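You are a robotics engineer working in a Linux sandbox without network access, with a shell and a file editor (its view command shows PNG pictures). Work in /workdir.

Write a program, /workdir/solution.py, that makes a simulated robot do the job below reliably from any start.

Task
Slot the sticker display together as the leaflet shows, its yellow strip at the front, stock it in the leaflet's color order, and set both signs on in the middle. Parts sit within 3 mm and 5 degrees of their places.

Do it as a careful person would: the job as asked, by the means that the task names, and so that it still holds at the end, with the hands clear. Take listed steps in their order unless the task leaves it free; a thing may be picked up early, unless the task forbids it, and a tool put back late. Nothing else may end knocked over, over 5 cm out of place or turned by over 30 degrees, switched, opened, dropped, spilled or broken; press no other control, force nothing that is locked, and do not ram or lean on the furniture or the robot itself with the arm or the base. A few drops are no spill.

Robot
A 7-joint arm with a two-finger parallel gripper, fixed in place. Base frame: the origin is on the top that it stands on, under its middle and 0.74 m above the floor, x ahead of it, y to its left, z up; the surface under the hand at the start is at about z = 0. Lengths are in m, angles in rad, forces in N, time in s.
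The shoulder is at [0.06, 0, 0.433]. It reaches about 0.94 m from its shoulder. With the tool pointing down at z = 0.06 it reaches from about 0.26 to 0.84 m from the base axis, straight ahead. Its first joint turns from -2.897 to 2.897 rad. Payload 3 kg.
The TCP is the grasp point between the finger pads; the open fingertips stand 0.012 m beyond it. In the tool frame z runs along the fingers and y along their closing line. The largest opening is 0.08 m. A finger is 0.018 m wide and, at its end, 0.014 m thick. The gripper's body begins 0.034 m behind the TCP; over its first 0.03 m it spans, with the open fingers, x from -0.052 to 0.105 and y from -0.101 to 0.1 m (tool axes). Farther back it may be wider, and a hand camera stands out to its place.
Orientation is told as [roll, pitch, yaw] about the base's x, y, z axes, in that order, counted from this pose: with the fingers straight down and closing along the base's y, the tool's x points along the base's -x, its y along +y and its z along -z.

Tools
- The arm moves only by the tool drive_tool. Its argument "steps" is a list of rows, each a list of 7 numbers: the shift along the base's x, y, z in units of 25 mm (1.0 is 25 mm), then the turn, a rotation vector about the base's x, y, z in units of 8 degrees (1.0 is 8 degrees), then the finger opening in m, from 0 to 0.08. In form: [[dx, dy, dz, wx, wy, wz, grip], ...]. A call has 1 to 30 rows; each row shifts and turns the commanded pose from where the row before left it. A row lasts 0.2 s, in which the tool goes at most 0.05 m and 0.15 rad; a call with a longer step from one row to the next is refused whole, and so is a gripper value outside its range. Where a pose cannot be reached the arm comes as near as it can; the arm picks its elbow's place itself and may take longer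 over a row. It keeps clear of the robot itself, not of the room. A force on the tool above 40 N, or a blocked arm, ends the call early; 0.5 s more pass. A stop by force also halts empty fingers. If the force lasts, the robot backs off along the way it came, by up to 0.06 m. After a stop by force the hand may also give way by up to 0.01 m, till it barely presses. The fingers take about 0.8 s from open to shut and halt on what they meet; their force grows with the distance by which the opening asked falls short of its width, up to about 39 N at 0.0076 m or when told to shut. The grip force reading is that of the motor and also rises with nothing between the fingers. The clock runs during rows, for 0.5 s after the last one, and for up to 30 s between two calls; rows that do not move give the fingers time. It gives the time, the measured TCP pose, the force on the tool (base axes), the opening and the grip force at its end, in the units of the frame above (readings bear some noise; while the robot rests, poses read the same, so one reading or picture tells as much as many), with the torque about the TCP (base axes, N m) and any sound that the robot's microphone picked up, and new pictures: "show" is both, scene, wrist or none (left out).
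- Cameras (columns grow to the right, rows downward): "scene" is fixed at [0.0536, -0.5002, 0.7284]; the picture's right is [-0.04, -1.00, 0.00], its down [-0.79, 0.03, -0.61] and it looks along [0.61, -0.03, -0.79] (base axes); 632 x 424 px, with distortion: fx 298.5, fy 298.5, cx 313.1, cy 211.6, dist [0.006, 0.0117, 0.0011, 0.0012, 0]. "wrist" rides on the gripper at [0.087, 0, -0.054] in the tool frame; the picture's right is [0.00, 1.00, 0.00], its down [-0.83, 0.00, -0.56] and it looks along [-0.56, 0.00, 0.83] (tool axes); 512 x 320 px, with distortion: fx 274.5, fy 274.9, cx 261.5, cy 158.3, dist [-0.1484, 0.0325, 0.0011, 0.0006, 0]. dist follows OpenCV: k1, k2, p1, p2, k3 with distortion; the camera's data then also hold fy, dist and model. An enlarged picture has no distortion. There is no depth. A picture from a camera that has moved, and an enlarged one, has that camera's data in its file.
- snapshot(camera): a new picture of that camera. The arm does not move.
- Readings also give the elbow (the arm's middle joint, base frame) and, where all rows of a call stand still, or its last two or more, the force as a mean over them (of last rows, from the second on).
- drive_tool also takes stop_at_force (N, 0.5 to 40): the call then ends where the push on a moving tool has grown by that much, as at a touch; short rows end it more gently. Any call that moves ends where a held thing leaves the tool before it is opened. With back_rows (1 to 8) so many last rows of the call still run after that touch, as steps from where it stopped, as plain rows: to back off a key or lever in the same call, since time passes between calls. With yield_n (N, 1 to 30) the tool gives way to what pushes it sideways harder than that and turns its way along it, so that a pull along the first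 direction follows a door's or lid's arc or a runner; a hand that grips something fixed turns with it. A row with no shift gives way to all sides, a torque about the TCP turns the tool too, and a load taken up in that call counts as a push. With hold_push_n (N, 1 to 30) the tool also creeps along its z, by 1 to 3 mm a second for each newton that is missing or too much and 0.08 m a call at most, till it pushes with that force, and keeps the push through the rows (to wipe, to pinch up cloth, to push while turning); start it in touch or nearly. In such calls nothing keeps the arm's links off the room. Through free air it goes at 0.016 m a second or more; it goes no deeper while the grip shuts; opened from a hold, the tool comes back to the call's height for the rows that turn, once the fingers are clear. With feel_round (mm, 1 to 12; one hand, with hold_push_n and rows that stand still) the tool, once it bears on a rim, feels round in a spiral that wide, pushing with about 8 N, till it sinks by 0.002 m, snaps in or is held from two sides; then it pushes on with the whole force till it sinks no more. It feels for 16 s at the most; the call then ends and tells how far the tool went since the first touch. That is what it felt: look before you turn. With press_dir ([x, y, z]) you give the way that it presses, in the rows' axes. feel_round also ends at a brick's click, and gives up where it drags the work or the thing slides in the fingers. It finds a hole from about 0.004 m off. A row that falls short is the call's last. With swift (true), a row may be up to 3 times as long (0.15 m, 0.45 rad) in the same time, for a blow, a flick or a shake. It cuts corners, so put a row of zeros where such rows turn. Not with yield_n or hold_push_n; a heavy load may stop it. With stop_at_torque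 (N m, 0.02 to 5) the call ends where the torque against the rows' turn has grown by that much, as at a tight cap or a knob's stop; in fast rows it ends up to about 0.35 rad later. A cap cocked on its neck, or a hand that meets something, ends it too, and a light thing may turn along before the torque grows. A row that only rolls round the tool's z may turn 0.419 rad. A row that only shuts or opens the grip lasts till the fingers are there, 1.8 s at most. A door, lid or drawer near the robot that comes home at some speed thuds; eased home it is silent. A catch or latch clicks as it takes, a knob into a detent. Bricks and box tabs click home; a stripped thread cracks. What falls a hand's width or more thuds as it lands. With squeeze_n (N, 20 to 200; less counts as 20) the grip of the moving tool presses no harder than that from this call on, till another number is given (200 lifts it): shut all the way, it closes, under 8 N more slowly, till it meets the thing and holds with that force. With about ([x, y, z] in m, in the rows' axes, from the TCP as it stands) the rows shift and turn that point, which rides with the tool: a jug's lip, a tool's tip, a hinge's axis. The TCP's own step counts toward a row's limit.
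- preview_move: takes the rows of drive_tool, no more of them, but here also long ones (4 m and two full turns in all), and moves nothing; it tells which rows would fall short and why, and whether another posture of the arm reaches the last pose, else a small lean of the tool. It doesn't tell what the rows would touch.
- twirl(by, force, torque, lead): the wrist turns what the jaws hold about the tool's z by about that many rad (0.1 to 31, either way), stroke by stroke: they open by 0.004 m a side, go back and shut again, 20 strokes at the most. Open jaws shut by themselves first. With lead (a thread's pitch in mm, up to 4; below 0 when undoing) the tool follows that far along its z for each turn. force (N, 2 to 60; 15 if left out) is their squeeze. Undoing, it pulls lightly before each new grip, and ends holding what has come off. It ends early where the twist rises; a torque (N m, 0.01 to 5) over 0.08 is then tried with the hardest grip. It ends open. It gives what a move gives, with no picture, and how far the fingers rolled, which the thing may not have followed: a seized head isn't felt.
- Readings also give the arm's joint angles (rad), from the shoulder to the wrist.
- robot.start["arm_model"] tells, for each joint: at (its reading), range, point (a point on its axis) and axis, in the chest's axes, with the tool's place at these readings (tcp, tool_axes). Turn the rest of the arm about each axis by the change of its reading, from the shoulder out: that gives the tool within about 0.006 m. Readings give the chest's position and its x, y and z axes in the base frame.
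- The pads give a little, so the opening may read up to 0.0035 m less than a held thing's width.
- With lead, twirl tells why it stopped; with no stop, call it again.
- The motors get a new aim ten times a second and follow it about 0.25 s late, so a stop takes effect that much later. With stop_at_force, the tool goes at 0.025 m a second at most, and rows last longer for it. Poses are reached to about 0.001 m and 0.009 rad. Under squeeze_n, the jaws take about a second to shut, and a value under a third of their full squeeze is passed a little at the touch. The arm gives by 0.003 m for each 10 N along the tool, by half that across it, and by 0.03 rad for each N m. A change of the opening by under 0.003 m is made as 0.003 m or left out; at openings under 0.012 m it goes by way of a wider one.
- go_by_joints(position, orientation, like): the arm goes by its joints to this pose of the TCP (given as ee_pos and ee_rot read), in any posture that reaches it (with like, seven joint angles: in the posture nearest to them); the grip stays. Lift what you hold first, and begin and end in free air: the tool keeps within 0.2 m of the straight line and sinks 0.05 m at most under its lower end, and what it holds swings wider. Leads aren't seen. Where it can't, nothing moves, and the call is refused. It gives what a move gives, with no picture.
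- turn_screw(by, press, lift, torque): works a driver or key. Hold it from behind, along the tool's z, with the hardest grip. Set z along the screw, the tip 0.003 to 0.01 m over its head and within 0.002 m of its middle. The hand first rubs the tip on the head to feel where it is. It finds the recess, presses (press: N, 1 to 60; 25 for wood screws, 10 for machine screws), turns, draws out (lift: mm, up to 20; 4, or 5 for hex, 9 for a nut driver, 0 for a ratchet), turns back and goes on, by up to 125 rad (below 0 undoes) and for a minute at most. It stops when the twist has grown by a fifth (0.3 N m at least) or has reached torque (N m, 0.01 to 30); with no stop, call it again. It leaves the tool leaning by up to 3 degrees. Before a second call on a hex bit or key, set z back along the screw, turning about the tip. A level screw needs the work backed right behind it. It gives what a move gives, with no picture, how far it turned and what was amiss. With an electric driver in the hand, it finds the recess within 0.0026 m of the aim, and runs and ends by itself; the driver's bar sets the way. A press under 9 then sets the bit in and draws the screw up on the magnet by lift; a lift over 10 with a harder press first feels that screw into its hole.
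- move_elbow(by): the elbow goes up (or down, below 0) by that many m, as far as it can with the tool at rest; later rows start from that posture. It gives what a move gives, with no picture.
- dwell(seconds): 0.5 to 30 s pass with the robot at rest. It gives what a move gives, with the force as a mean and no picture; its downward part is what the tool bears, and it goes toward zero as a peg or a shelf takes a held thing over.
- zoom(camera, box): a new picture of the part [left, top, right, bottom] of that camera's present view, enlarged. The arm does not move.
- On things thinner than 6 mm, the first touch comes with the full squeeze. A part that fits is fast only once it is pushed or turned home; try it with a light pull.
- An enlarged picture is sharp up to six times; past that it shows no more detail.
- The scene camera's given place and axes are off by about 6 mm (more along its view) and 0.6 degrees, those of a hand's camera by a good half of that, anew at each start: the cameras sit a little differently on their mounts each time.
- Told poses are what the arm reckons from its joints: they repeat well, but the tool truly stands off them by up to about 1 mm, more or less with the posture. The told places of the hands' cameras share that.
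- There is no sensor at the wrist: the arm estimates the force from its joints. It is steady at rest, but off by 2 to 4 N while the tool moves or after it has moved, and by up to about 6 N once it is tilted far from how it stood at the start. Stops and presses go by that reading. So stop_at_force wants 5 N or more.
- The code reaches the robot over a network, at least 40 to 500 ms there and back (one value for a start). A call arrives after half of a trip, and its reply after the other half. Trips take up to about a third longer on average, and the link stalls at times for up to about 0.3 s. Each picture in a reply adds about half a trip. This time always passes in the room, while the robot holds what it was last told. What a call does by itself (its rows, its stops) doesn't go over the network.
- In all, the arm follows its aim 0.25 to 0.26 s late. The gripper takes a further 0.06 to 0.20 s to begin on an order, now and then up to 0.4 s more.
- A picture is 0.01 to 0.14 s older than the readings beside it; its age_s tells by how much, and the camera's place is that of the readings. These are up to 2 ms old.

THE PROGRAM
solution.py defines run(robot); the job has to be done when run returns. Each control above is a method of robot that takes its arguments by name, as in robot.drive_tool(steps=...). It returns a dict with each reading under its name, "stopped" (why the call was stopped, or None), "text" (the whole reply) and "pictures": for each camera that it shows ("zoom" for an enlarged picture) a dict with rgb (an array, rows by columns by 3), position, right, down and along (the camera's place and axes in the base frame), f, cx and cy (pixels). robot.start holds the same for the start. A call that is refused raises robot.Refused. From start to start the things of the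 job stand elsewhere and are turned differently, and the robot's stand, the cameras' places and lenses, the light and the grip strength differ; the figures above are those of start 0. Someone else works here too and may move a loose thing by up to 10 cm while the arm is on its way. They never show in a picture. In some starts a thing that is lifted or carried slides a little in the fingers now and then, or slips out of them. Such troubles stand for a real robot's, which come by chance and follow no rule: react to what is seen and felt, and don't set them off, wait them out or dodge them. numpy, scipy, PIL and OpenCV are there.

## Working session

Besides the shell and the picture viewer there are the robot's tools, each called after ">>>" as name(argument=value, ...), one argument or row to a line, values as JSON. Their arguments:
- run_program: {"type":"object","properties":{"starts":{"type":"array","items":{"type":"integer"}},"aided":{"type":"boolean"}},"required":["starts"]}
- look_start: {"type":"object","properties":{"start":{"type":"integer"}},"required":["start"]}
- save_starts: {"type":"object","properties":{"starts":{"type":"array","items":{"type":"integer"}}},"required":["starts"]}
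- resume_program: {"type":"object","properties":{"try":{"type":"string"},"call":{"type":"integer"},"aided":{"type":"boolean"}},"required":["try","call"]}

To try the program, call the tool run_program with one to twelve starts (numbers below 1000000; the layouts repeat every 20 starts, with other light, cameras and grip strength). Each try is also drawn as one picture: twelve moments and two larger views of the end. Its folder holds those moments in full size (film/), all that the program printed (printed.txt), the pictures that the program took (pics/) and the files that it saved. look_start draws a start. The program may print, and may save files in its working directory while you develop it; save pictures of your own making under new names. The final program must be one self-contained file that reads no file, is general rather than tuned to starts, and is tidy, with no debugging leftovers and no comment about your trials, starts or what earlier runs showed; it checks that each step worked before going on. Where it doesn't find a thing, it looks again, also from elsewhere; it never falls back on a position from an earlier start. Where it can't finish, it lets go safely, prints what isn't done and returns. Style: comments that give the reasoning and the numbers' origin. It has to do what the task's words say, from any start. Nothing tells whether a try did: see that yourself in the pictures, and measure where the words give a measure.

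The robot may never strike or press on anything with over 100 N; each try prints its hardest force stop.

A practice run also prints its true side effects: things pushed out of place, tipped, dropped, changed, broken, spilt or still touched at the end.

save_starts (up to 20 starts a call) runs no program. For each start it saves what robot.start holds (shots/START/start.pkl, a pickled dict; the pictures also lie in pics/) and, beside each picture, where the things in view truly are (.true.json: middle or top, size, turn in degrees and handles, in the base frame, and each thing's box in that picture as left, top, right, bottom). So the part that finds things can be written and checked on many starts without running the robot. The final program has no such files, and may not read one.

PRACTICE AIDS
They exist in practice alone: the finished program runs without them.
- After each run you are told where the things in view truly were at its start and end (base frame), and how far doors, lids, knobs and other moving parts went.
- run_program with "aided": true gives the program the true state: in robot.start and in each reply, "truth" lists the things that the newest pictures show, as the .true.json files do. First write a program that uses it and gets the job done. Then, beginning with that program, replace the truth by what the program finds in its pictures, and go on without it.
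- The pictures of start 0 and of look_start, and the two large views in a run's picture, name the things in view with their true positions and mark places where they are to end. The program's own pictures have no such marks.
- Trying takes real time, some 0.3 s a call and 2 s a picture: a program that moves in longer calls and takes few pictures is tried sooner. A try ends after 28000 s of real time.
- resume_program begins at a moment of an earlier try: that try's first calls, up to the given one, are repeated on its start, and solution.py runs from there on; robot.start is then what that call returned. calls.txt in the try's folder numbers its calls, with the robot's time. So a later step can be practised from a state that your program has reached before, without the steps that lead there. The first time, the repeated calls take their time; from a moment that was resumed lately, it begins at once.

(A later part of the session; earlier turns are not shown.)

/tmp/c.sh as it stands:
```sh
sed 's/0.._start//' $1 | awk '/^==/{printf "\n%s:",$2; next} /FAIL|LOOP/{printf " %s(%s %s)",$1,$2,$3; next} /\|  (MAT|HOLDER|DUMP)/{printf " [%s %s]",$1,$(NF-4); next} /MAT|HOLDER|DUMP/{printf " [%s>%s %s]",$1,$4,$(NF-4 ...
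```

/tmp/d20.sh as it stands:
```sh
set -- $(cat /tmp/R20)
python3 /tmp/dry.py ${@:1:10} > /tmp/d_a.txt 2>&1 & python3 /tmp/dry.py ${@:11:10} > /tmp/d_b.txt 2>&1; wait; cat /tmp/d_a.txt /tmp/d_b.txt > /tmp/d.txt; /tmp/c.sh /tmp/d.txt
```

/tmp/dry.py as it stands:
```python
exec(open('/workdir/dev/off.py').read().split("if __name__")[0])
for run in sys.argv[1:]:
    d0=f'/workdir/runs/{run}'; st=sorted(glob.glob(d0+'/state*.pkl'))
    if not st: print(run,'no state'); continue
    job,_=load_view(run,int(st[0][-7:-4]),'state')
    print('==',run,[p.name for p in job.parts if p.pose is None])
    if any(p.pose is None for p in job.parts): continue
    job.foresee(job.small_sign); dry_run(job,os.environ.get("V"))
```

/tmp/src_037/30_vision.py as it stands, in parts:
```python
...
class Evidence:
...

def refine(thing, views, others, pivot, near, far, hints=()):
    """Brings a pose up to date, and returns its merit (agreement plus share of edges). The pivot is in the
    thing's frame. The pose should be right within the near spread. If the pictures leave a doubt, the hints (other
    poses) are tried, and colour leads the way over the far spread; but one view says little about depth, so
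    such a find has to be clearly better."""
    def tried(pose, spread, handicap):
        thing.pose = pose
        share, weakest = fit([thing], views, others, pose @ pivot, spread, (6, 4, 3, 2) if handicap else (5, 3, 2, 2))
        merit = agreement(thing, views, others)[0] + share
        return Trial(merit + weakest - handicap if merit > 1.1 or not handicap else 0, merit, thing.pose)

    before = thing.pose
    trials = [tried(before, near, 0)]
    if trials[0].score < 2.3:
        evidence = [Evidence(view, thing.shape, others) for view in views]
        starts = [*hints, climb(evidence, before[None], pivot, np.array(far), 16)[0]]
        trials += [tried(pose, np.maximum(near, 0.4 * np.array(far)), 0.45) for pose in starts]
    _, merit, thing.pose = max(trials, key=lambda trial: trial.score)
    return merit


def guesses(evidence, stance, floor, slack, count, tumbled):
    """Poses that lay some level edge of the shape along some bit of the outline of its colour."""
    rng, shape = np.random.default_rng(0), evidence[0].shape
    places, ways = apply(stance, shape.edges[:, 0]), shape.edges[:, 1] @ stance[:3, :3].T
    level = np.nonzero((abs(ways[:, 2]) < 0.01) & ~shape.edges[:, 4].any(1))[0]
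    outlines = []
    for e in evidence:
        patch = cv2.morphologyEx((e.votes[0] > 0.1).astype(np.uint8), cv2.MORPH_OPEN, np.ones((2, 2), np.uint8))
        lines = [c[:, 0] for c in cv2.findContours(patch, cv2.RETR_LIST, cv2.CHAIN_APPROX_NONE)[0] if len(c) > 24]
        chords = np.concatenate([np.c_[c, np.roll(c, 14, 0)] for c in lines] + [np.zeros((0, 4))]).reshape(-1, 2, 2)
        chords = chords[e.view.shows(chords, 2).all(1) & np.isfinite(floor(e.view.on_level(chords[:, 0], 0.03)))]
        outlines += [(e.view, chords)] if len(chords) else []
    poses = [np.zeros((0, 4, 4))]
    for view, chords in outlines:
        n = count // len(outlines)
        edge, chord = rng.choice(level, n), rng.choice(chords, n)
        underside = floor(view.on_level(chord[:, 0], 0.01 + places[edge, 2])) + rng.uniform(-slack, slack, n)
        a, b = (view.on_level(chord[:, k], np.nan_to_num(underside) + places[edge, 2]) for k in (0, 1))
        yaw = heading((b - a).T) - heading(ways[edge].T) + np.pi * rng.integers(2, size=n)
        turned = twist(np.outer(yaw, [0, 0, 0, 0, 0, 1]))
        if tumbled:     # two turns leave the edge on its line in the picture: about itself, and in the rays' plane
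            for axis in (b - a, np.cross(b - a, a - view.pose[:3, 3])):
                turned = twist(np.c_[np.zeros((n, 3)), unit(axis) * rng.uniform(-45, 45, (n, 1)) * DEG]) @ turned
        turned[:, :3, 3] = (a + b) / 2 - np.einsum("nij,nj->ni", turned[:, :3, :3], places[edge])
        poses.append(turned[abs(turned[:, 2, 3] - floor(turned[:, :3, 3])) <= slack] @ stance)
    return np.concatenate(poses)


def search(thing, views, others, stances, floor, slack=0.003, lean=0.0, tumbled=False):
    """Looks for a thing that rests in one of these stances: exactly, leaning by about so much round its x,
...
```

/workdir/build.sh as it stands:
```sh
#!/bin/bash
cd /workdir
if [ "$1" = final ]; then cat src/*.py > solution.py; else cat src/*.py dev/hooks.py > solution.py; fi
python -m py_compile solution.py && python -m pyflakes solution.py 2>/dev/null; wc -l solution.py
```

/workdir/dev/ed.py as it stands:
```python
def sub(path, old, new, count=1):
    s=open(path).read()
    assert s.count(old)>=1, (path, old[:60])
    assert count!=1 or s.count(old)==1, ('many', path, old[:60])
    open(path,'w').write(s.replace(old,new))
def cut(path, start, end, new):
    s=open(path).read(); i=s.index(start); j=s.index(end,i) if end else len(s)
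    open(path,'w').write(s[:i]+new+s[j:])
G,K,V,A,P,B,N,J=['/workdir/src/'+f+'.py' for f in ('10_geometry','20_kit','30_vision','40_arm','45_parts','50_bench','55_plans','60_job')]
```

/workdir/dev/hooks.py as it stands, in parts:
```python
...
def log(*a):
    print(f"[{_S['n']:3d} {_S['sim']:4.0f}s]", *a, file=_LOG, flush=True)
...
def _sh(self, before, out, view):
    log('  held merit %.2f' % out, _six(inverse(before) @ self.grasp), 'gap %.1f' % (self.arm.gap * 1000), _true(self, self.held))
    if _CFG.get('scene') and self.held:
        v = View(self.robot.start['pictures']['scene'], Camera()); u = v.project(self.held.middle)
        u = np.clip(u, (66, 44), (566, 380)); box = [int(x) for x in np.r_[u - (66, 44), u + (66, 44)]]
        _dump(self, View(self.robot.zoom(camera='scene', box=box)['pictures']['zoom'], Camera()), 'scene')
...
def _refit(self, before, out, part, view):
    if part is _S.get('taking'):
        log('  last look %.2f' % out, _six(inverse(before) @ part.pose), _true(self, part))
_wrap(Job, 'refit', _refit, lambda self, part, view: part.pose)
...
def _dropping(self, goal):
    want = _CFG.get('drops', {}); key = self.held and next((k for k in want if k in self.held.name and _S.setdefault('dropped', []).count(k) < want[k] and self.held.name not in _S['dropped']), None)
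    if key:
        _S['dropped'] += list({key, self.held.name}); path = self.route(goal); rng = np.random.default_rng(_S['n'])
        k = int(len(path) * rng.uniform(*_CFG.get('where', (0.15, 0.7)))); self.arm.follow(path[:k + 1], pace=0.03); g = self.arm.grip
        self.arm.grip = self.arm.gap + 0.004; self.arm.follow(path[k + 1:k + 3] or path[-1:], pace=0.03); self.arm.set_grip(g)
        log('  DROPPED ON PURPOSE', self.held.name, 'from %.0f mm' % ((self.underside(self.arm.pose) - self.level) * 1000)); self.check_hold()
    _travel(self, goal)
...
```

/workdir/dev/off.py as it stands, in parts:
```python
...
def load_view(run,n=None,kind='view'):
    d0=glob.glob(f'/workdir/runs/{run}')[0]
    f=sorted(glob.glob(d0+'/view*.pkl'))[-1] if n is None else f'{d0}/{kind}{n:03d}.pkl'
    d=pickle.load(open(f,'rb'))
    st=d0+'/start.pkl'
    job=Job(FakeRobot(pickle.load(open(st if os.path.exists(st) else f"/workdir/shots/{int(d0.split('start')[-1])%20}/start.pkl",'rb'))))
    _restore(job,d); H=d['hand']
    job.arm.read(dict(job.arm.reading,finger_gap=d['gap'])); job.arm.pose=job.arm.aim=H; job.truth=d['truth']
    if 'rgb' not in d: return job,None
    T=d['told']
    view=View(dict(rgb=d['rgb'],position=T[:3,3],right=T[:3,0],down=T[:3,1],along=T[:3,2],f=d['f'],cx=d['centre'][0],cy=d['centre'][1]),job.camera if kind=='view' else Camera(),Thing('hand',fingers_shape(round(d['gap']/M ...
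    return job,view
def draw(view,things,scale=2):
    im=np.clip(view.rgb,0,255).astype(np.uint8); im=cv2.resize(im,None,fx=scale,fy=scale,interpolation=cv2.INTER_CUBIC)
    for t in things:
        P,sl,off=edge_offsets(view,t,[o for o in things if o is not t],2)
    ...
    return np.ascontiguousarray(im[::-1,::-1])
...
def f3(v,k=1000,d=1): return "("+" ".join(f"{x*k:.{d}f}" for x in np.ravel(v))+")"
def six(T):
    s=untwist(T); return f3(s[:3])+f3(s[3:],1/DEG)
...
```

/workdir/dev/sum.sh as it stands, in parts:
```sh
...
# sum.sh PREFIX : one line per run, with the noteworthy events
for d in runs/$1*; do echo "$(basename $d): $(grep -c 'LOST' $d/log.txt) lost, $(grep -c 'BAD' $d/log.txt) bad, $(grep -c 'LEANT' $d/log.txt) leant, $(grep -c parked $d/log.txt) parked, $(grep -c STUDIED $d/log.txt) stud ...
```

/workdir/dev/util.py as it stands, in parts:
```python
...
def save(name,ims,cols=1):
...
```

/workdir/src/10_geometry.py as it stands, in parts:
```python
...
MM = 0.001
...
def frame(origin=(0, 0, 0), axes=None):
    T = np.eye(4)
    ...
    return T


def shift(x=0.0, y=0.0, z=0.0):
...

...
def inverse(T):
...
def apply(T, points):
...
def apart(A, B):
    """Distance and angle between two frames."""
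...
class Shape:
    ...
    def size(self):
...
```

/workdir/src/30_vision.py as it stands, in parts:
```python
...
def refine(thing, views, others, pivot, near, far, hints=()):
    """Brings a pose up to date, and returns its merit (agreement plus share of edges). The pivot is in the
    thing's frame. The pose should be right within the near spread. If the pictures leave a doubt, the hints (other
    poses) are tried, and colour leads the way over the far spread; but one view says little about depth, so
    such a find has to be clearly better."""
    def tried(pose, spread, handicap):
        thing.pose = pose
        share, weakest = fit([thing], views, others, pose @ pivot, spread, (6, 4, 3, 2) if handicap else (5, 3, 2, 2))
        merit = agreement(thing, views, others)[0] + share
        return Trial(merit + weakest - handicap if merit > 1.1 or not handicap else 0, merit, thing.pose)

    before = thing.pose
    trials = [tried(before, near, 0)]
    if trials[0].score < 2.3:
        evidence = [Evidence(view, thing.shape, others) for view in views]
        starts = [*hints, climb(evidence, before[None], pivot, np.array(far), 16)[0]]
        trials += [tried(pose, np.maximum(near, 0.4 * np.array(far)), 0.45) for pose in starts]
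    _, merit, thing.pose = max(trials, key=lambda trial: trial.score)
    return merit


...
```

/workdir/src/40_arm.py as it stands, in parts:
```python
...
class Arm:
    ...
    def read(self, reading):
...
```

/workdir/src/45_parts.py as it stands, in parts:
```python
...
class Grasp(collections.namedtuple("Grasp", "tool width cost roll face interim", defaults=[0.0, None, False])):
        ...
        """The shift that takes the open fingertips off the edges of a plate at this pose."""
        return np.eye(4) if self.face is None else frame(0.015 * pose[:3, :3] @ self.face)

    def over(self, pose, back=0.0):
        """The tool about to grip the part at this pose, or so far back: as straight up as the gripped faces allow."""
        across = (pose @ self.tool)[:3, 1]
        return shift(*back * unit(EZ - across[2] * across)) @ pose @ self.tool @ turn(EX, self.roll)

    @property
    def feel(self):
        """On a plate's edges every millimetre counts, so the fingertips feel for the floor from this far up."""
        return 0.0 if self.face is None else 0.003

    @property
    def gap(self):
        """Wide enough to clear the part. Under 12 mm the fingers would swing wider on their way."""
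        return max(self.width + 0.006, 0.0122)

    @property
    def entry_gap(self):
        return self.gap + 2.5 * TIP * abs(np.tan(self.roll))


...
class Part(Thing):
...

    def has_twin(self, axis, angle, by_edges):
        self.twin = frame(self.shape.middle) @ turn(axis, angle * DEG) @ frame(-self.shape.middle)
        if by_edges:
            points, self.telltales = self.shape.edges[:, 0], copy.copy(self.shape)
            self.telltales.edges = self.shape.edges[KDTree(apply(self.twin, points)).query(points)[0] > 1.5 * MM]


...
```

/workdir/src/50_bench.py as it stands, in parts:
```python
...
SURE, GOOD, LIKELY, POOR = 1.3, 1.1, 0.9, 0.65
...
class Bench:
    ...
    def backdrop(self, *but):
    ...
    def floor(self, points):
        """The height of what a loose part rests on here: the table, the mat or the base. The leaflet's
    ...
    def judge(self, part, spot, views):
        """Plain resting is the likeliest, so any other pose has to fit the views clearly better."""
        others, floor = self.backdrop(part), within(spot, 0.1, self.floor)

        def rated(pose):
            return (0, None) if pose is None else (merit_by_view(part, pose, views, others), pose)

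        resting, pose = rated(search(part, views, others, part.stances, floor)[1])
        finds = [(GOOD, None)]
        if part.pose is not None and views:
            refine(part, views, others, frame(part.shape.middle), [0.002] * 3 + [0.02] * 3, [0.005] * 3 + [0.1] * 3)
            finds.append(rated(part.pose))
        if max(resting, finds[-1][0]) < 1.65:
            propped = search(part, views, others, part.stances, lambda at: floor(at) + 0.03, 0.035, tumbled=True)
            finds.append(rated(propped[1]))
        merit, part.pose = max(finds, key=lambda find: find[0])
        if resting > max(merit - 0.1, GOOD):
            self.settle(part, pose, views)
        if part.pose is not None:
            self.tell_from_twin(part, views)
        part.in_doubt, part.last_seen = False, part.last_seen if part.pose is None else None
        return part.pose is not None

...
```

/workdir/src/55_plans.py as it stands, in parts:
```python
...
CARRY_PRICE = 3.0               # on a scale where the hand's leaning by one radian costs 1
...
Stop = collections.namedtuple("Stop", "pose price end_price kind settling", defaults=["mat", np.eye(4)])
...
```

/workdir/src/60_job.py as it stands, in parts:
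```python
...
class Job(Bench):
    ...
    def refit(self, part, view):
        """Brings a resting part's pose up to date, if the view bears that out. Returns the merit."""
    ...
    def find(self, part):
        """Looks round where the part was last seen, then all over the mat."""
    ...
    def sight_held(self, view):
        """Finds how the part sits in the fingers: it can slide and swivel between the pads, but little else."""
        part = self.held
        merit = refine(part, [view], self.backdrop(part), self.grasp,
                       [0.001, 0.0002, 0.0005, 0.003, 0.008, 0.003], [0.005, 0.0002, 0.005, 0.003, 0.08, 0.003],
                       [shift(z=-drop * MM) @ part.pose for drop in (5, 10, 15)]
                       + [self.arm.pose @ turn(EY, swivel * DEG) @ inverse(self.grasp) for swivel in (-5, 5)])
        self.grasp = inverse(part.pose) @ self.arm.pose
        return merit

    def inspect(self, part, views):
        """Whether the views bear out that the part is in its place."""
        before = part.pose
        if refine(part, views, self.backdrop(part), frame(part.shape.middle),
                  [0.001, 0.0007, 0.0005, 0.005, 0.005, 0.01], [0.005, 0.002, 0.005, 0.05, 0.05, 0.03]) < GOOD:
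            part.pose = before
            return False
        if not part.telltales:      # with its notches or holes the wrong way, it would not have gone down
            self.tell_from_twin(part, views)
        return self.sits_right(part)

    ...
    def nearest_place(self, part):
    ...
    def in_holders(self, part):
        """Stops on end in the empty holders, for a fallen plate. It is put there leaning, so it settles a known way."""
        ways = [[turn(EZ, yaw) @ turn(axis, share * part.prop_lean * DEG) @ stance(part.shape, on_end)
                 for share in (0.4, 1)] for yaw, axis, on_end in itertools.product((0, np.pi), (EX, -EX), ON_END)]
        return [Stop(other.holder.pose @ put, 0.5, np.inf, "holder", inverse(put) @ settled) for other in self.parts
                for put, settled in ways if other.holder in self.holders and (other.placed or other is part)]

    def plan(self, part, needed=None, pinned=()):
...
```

```bash
cd /workdir; cat > /tmp/t7.py <<'E'
exec(open('/workdir/dev/off.py').read().split("if __name__")[0])
ims=[]
for n,m in ((237,240),(242,242),(247,247),(255,257)):
    job,v=load_view('050_start325',n); j2,_=load_view('050_start325',m); p=job.by['middle rail']; p.pose=j2.by['middle rail'].pose
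    ims.append(cv2.resize(draw(v,[p],2),(640,400),interpolation=cv2.INTER_AREA))
save('a',ims,2)
E
python3 /tmp/t7.py
```

```text
(no output)
```

View /workdir/v/a.png

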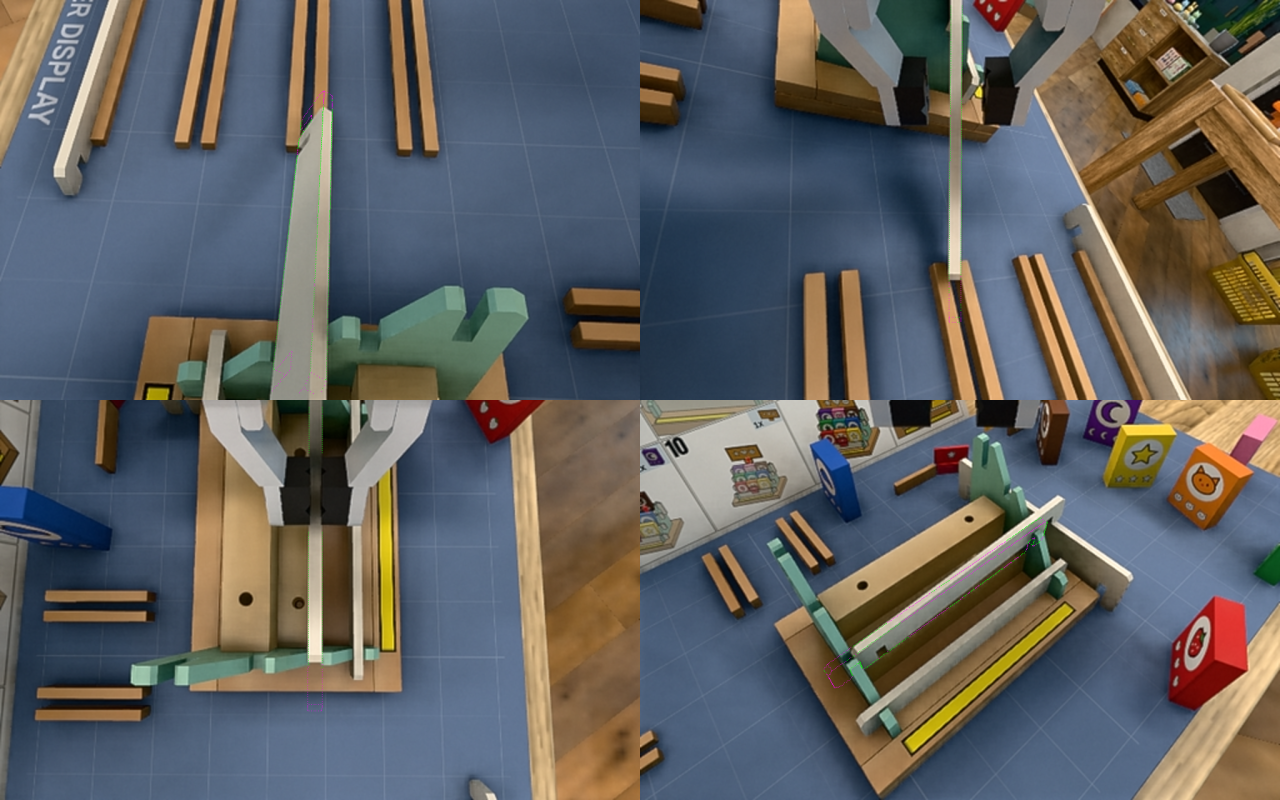

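```bash
cd /workdir; cat > /tmp/e7.py <<'E'
exec(open('/workdir/dev/ed.py').read())
sub(V,'''        trials += [tried(pose, np.maximum''','''        if thing.shape.size[0] > 0.1:       # slid along itself, it still has most edges and colours right
            starts += [pose @ shift(x * MM) for pose in (before, starts[-1]) for x in (-16, -8, 8, 16)]
        trials += [tried(pose, np.maximum''')
sub(B,'''        resting, pose = rated(search(part, views, others, part.stances, floor)[1])
        finds = [(GOOD, None)]
        if part.pose is not None and views:
            refine(part, views, others, frame(part.shape.middle), [0.002] * 3 + [0.02] * 3, [0.005] * 3 + [0.1] * 3)
            finds.append(rated(part.pose))
        if max(resting, finds[-1][0]) < 1.65:
            propped = search(part, views, others, part.stances, lambda at: floor(at) + 0.03, 0.035, tumbled=True)
            finds.append(rated(propped[1]))
''','''        def polished(pose):
            part.pose = pose
            if pose is not None and views:
                refine(part, views, others, frame(part.shape.middle), [0.002] * 3 + [0.02] * 3, [0.005] * 3 + [0.1] * 3)
            return part.pose

        resting, pose = rated(search(part, views, others, part.stances, floor)[1])
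        finds = [(GOOD, None), rated(polished(part.pose))]
        if max(resting, finds[-1][0]) < 1.65:
            propped = search(part, views, others, part.stances, lambda at: floor(at) + 0.03, 0.035, tumbled=True)
            finds.append(rated(polished(propped[1])))
''')
sub(J,'''        return [Stop(other.holder.pose @ put, 0.5, np.inf, "holder", inverse(put) @ settled) for other in self.parts
                for put, settled in ways if other.holder in self.holders and (other.placed or other is part)]
''','''        # The sides' holders stand behind the display, where a plate that topples would be out of reach.
        return [Stop(other.holder.pose @ put, 0.5 if other.prop_lean else 3 * CARRY_PRICE, np.inf, "holder",
                     inverse(put) @ settled) for other in self.parts
                for put, settled in ways if other.holder in self.holders and (other.placed or other is part)]
''')
E
python3 /tmp/e7.py; sed -n 30,60p src/10_geometry.py | grep -n -A3 "def shift"; cat > /tmp/t8.py <<'E'
exec(open('/workdir/dev/off.py').read().split("if __name__")[0])
R='050_start325'
def T(job,p):
    L=job.truth if isinstance(job.truth,list) else job.truth['things']
    t=min([t for t in L if 'rail' in t['name']],key=lambda t:np.linalg.norm(t['centre']-p.middle)); return f3(job.base.pose[:3,:3].T@(t['centre']-p.middle),d=0)
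jv=[load_view(R,n) for n in (230,233,237)]; job=jv[-1][0]; p=job.by['middle rail']; t=time.time()
print(job.judge(p,apply(job.base.pose,(-0.134,-0.007,0.027)),[v for _,v in jv]),T(job,p),time.time()-t)
job,v=load_view(R,242); p=job.by['middle rail']; print('refit',job.refit(p,v),T(job,p))
job,v=load_view(R,247); p=job.by['middle rail']; print('held',job.sight_held(v),T(job,p))
jv=[load_view(R,n) for n in (251,255)]; job=jv[-1][0]; p=job.by['middle rail']; p.pose=job.nearest_place(p); print('inspect',job.inspect(p,[v for _,v in jv]),T(job,p))
E
timeout 300 python3 -u /tmp/t8.py
```

```text
9:def shift(x=0.0, y=0.0, z=0.0):
10-    return frame((x, y, z))
11-
12-
True (-1 -1 -0) 2.1644127368927
refit 1.6417263012999759 (15 -2 7)
held 1.9012238526214102 (-2 -1 -9)
inspect False (-1 -0 -0)
```

```bash
cd /workdir; cat > /tmp/t9.py <<'E'
exec(open('/workdir/dev/off.py').read().split("if __name__")[0])
import re
src=open('/workdir/src/30_vision.py').read(); a=src.index('def refine'); b=src.index('def guesses')
new_refine=refine; exec(src[a:b].replace('if thing.shape.size[0] > 0.1:','if False:')); old_refine=refine
cnt=collections.Counter(); t0=time.time()
for d in sorted(glob.glob('/workdir/runs/'+sys.argv[1])):
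    run=d.split('/')[-1]; prev=None
    for l in open(d+'/log.txt'):
        m=re.match(r'\[ *(\d+).*?\] +(held merit|last look|inspect (\w+ \w+) (ok|BAD) (\d))',l)
        if not m: continue
        n=int(m[1])
        if not os.path.exists(f'{d}/view{n:03d}.pkl'): continue
        job,v=load_view(run,n); res=[]
        if m[2]=='held merit': p=job.held
        elif m[2]=='last look': p=min([q for q in job.parts if q.pose is not None and not q.placed],key=lambda q:np.linalg.norm(q.middle-job.arm.pose[:3,3]))
        else: p=job.by[m[3]]
        if p is None or p.shape.size[0]<=0.1 or p.pose is None: continue
        P0,G0=p.pose,job.grasp
        if m[3]: P0=job.nearest_place(p)
        for refine in (old_refine,new_refine):
            p.pose,job.grasp=P0,G0
            out=job.sight_held(v) if m[2]=='held merit' else job.refit(p,v) if m[2]=='last look' else job.inspect(p,[v])
            res.append((out,p.pose))
        cnt[m[2][:4]]+=1
        if apart(res[0][1],res[1][1])[0]>0.0015 or isinstance(res[0][0],(bool,np.bool_)) and res[0][0]!=res[1][0]: print(run,n,p.name,m[2],res[0][0],res[1][0],six(inverse(res[0][1])@res[1][1]),l[l.find('TRUE'):].strip(),flush=True)
    if time.time()-t0>480: print('cut at',run); break
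print(cnt,time.time()-t0)
E
(timeout 560 python3 -u /tmp/t9.py '0[34][68]_*' > /tmp/o1.txt 2>&1 &  timeout 560 python3 -u /tmp/t9.py '0[45][04]_*' > /tmp/o2.txt 2>&1; wait); cut -c1-200 /tmp/o1.txt /tmp/o2.txt
```

```text
036_start145 115 front rail last look 1.7879764077246563 1.7143642962138956 (-6.3 0.0 -0.0)(0.0 -0.0 0.0) TRUE-est (-1 -0 1) tilt 0/0 yaw -0
036_start147 144 rear rail last look 1.9220177885988035 1.8863071924721582 (-5.7 0.0 -0.0)(0.0 -0.0 0.0) TRUE-est (-1 0 0) tilt 0/0 yaw 0
036_start147 153 rear rail inspect rear rail ok 1 True False (12.8 -0.8 4.8)(-1.7 3.2 0.1) TRUE-est (-0 0 0) tilt 0/0 yaw 0
036_start150 121 middle rail inspect middle rail ok 1 True False (14.2 0.2 8.1)(0.9 0.7 -0.0) TRUE-est (0 -0 -1) tilt 0/0 yaw 0
036_start150 147 back panel inspect back panel ok 1 True False (-16.6 0.4 7.7)(0.3 -2.6 0.1) TRUE-est (0 1 -1) tilt 0/0 yaw 0
Traceback (most recent call last):
  File "/tmp/t9.py", line 8, in <module>
    for l in open(d+'/log.txt'):
             ~~~~^^^^^^^^^^^^^^
FileNotFoundError: [Errno 2] No such file or directory: '/workdir/runs/040_start170/log.txt'
```

```bash
cd /workdir; cat > /tmp/e8.py <<'E'
exec(open('/workdir/dev/ed.py').read())
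sub(V,'''        if thing.shape.size[0] > 0.1:       # slid along itself, it still has most edges and colours right
            starts += [pose @ shift(x * MM) for pose in (before, starts[-1]) for x in (-16, -8, 8, 16)]
''','')
sub(P,'''    def has_twin(self''','''    @property
    def slides(self):
        """Slid along itself, a long part still has most of its edges and colours right.
        So for one that has fallen, these poses are tried as well."""
        return [self.pose @ shift(x * MM) for x in (-16, -8, 8, 16) if self.may_lie and self.shape.size[0] > 0.1]

    def has_twin(self''')
sub(B,'''                refine(part, views, others, frame(part.shape.middle), [0.002] * 3 + [0.02] * 3, [0.005] * 3 + [0.1] * 3)
''','''                refine(part, views, others, frame(part.shape.middle),
                       [0.002] * 3 + [0.02] * 3, [0.005] * 3 + [0.1] * 3, part.slides)
''')
sub(J,'''                       [shift(z=-drop * MM) @ part.pose for drop in (5, 10, 15)]
''','''                       [shift(z=-drop * MM) @ part.pose for drop in (5, 10, 15)] + part.slides
''')
sub(J,'''        if refine(part, views, self.backdrop(part), frame(part.shape.middle),
                  [0.001, 0.0007, 0.0005, 0.005, 0.005, 0.01], [0.005, 0.002, 0.005, 0.05, 0.05, 0.03]) < GOOD:
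''','''        near, far = [0.001, 0.0007, 0.0005, 0.005, 0.005, 0.01], [0.005, 0.002, 0.005, 0.05, 0.05, 0.03]
        if refine(part, views, self.backdrop(part), frame(part.shape.middle), near, far, part.slides) < GOOD:
''')
E
python3 /tmp/e8.py && timeout 200 python3 -u /tmp/t8.py; grep -n "slides" src/*
```

```text
True (-1 -1 -0) 1.9432590007781982
refit 1.6417263012999759 (15 -2 7)
held 1.6569445988098495 (14 -1 8)
inspect False (-1 -0 -0)
src/45_parts.py:208:    def slides(self):
src/50_bench.py:455:                       [0.002] * 3 + [0.02] * 3, [0.005] * 3 + [0.1] * 3, part.slides)
src/60_job.py:116:                       [shift(z=-drop * MM) @ part.pose for drop in (5, 10, 15)] + part.slides
src/60_job.py:125:        if refine(part, views, self.backdrop(part), frame(part.shape.middle), near, far, part.slides) < GOOD:
```

```bash
cd /workdir; sed -i 's/for x in (-16, -8, 8, 16) if self.may_lie and self.shape.size\[0\] > 0.1\]/for x in (-24, -16, -8, 8, 16, 24)\n                if self.may_lie and self.shape.size[0] > 0.1]/' src/45_parts.py; timeout 200 python3 -u /tmp/t8.py; for s in 322 334 338 341 346 349 328 331 344 352; do echo "== $s"; grep "DROPPED\|TROUBLE\|STUDIED.*False" runs/050_start$s/log.txt | grep -v "slipped out" | sed 's/ | time_s.*//; s/ON PURPOSE //' | cut -c1-110 | head -14; done
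```

```text
True (-1 -1 -0) 1.7624037265777588
refit 1.6417263012999759 (15 -2 7)
held 1.6569445988098495 (14 -1 8)
inspect False (-1 -0 -0)
== 322
[109  232s]   DROPPED front rail from 55 mm
[132  285s]   DROPPED middle rail from 78 mm
[183  382s]   DROPPED back panel from 128 mm
[201  433s] TROUBLE in take : the fingers closed to 5 mm
== 334
[136  315s]   DROPPED front rail from 67 mm
[159  369s]   DROPPED middle rail from 66 mm
[274  698s]   DROPPED back panel from 129 mm
[310  801s]   STUDIED back panel False [0.56, 0.6, 0.86] False 
[319  826s]   STUDIED back panel False [0.69, 0.76] False 
== 338
[102  248s]   DROPPED front rail from 78 mm
[122  305s] TROUBLE in take : the fingers closed to 5 mm
[172  438s]   DROPPED middle rail from 78 mm
[222  547s]   DROPPED back panel from 127 mm
== 341
[ 93  190s]   DROPPED front rail from 66 mm
[130  267s]   DROPPED middle rail from 28 mm
[215  466s]   DROPPED back panel from 131 mm
== 346
[131  318s]   DROPPED front rail from 78 mm
[204  531s]   DROPPED middle rail from 80 mm
[243  626s]   DROPPED back panel from 127 mm
[261  683s] TROUBLE in take : the fingers closed to 5 mm
== 349
[ 31   86s] TROUBLE in close_in : it is not where it was seen
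[141  348s]   DROPPED front rail from 78 mm
[176  428s]   DROPPED middle rail from 66 mm
[229  544s]   DROPPED back panel from 127 mm
[247  596s] TROUBLE in take : the fingers closed to 5 mm
== 328
[104  283s]   DROPPED small sign from 31 mm
[228  560s]   DROPPED header sign from 117 mm
== 331
[ 74  170s]   DROPPED small sign from 78 mm
[195  401s]   DROPPED header sign from 130 mm
== 344
[172  395s]   DROPPED header sign from 130 mm
[193  445s]   DROPPED small sign from 130 mm
== 352
[155  359s]   DROPPED header sign from 90 mm
[191  453s]   DROPPED small sign from 82 mm
```

```bash
cd /workdir; cp /tmp/d.txt /tmp/d_prev.txt; ./build.sh; timeout 560 bash /tmp/d20.sh | cut -c1-170 | tail -32; diff <(sed 's/ t [0-9.]*$//' /tmp/d_prev.txt) <(sed 's/ t [0-9.]*$//' /tmp/d.txt) | head -30 | cut -c1-150
```

```text
2646 solution.py

100: [low>high 0.75]
81: [small 1.00] (yellow 1.90) [teal 1.71] (green 1.53)
82: (high 3.26) [left>purple 1.34] [small>purple 0.69] [small 1.63] (teal 1.63)
83: [low>back 0.44] [left>small 1.43] (small 2.37) (pink 1.88)
84: [small>header 0.53] (small 1.95) [red>green 0.19] [red 1.86]
85: [low>back 0.77] (high 3.41)
86: [left>orange 0.39] [small>header 0.50] (teal 1.77)
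87: (high 3.41) [left>blue 1.33] [left>small 1.14] [orange 2.21] [orange 2.02] [teal 1.50]
88: [right>small 1.51] [small 1.53] (teal 1.75)
89: [left>small 1.35] [orange 1.54] (teal 1.57)
90: [left>green 2.82] [left>small 1.94] [small 1.10] [teal 1.59] [teal 1.27] [teal 3.06] [pink 0.81]
91: [left>small 2.04] [red>purple 0.45] [red>header 1.05] [red 2.90] [red 1.36] [red 3.19]
92: [small>header 0.41] [small 1.59] [red 1.77]
93: [purple 1.95] [purple 2.88]
94: (high 3.51) [red 2.46] [teal 1.67]
95: (high 3.61) (yellow 1.67) [red 0.74] [teal 1.42]
96: [low>high 0.65] [small>green 1.20] [small 2.07] (teal 1.82) (brown 3.06)
97: (high 3.01) [left>small 1.59] (brown 2.47) (pink 2.26)
98: [small 1.26] [teal 1.53] [purple 0.34]
99: [small 0.79] [orange 1.02] [green 0.35]
```

```bash
cd /workdir; cp -r src /tmp/src_051; echo '{"real":3000,"scene":0,"drops":{"box":4},"where":[0.05,0.9]}' > dev/cfg.json; cat dev/sum.sh
```

```text
#!/bin/bash
# sum.sh PREFIX : one line per run, with the noteworthy events
for d in runs/$1*; do echo "$(basename $d): $(grep -c 'LOST' $d/log.txt) lost, $(grep -c 'BAD' $d/log.txt) bad, $(grep -c 'LEANT' $d/log.txt) leant, $(grep -c parked $d/log.txt) parked, $(grep -c STUDIED $d/log.txt) studied |" $(grep 'TROUBLE\|LOST\|STOP\|Error' $d/log.txt | sed 's/^\[ *\([0-9]*\) *[0-9]*s\] */\1 /; s/TROUBLE in [a-z_]* : //' | cut -c1-45 | head -${2:-8} | tr '\n' ';'); done
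```

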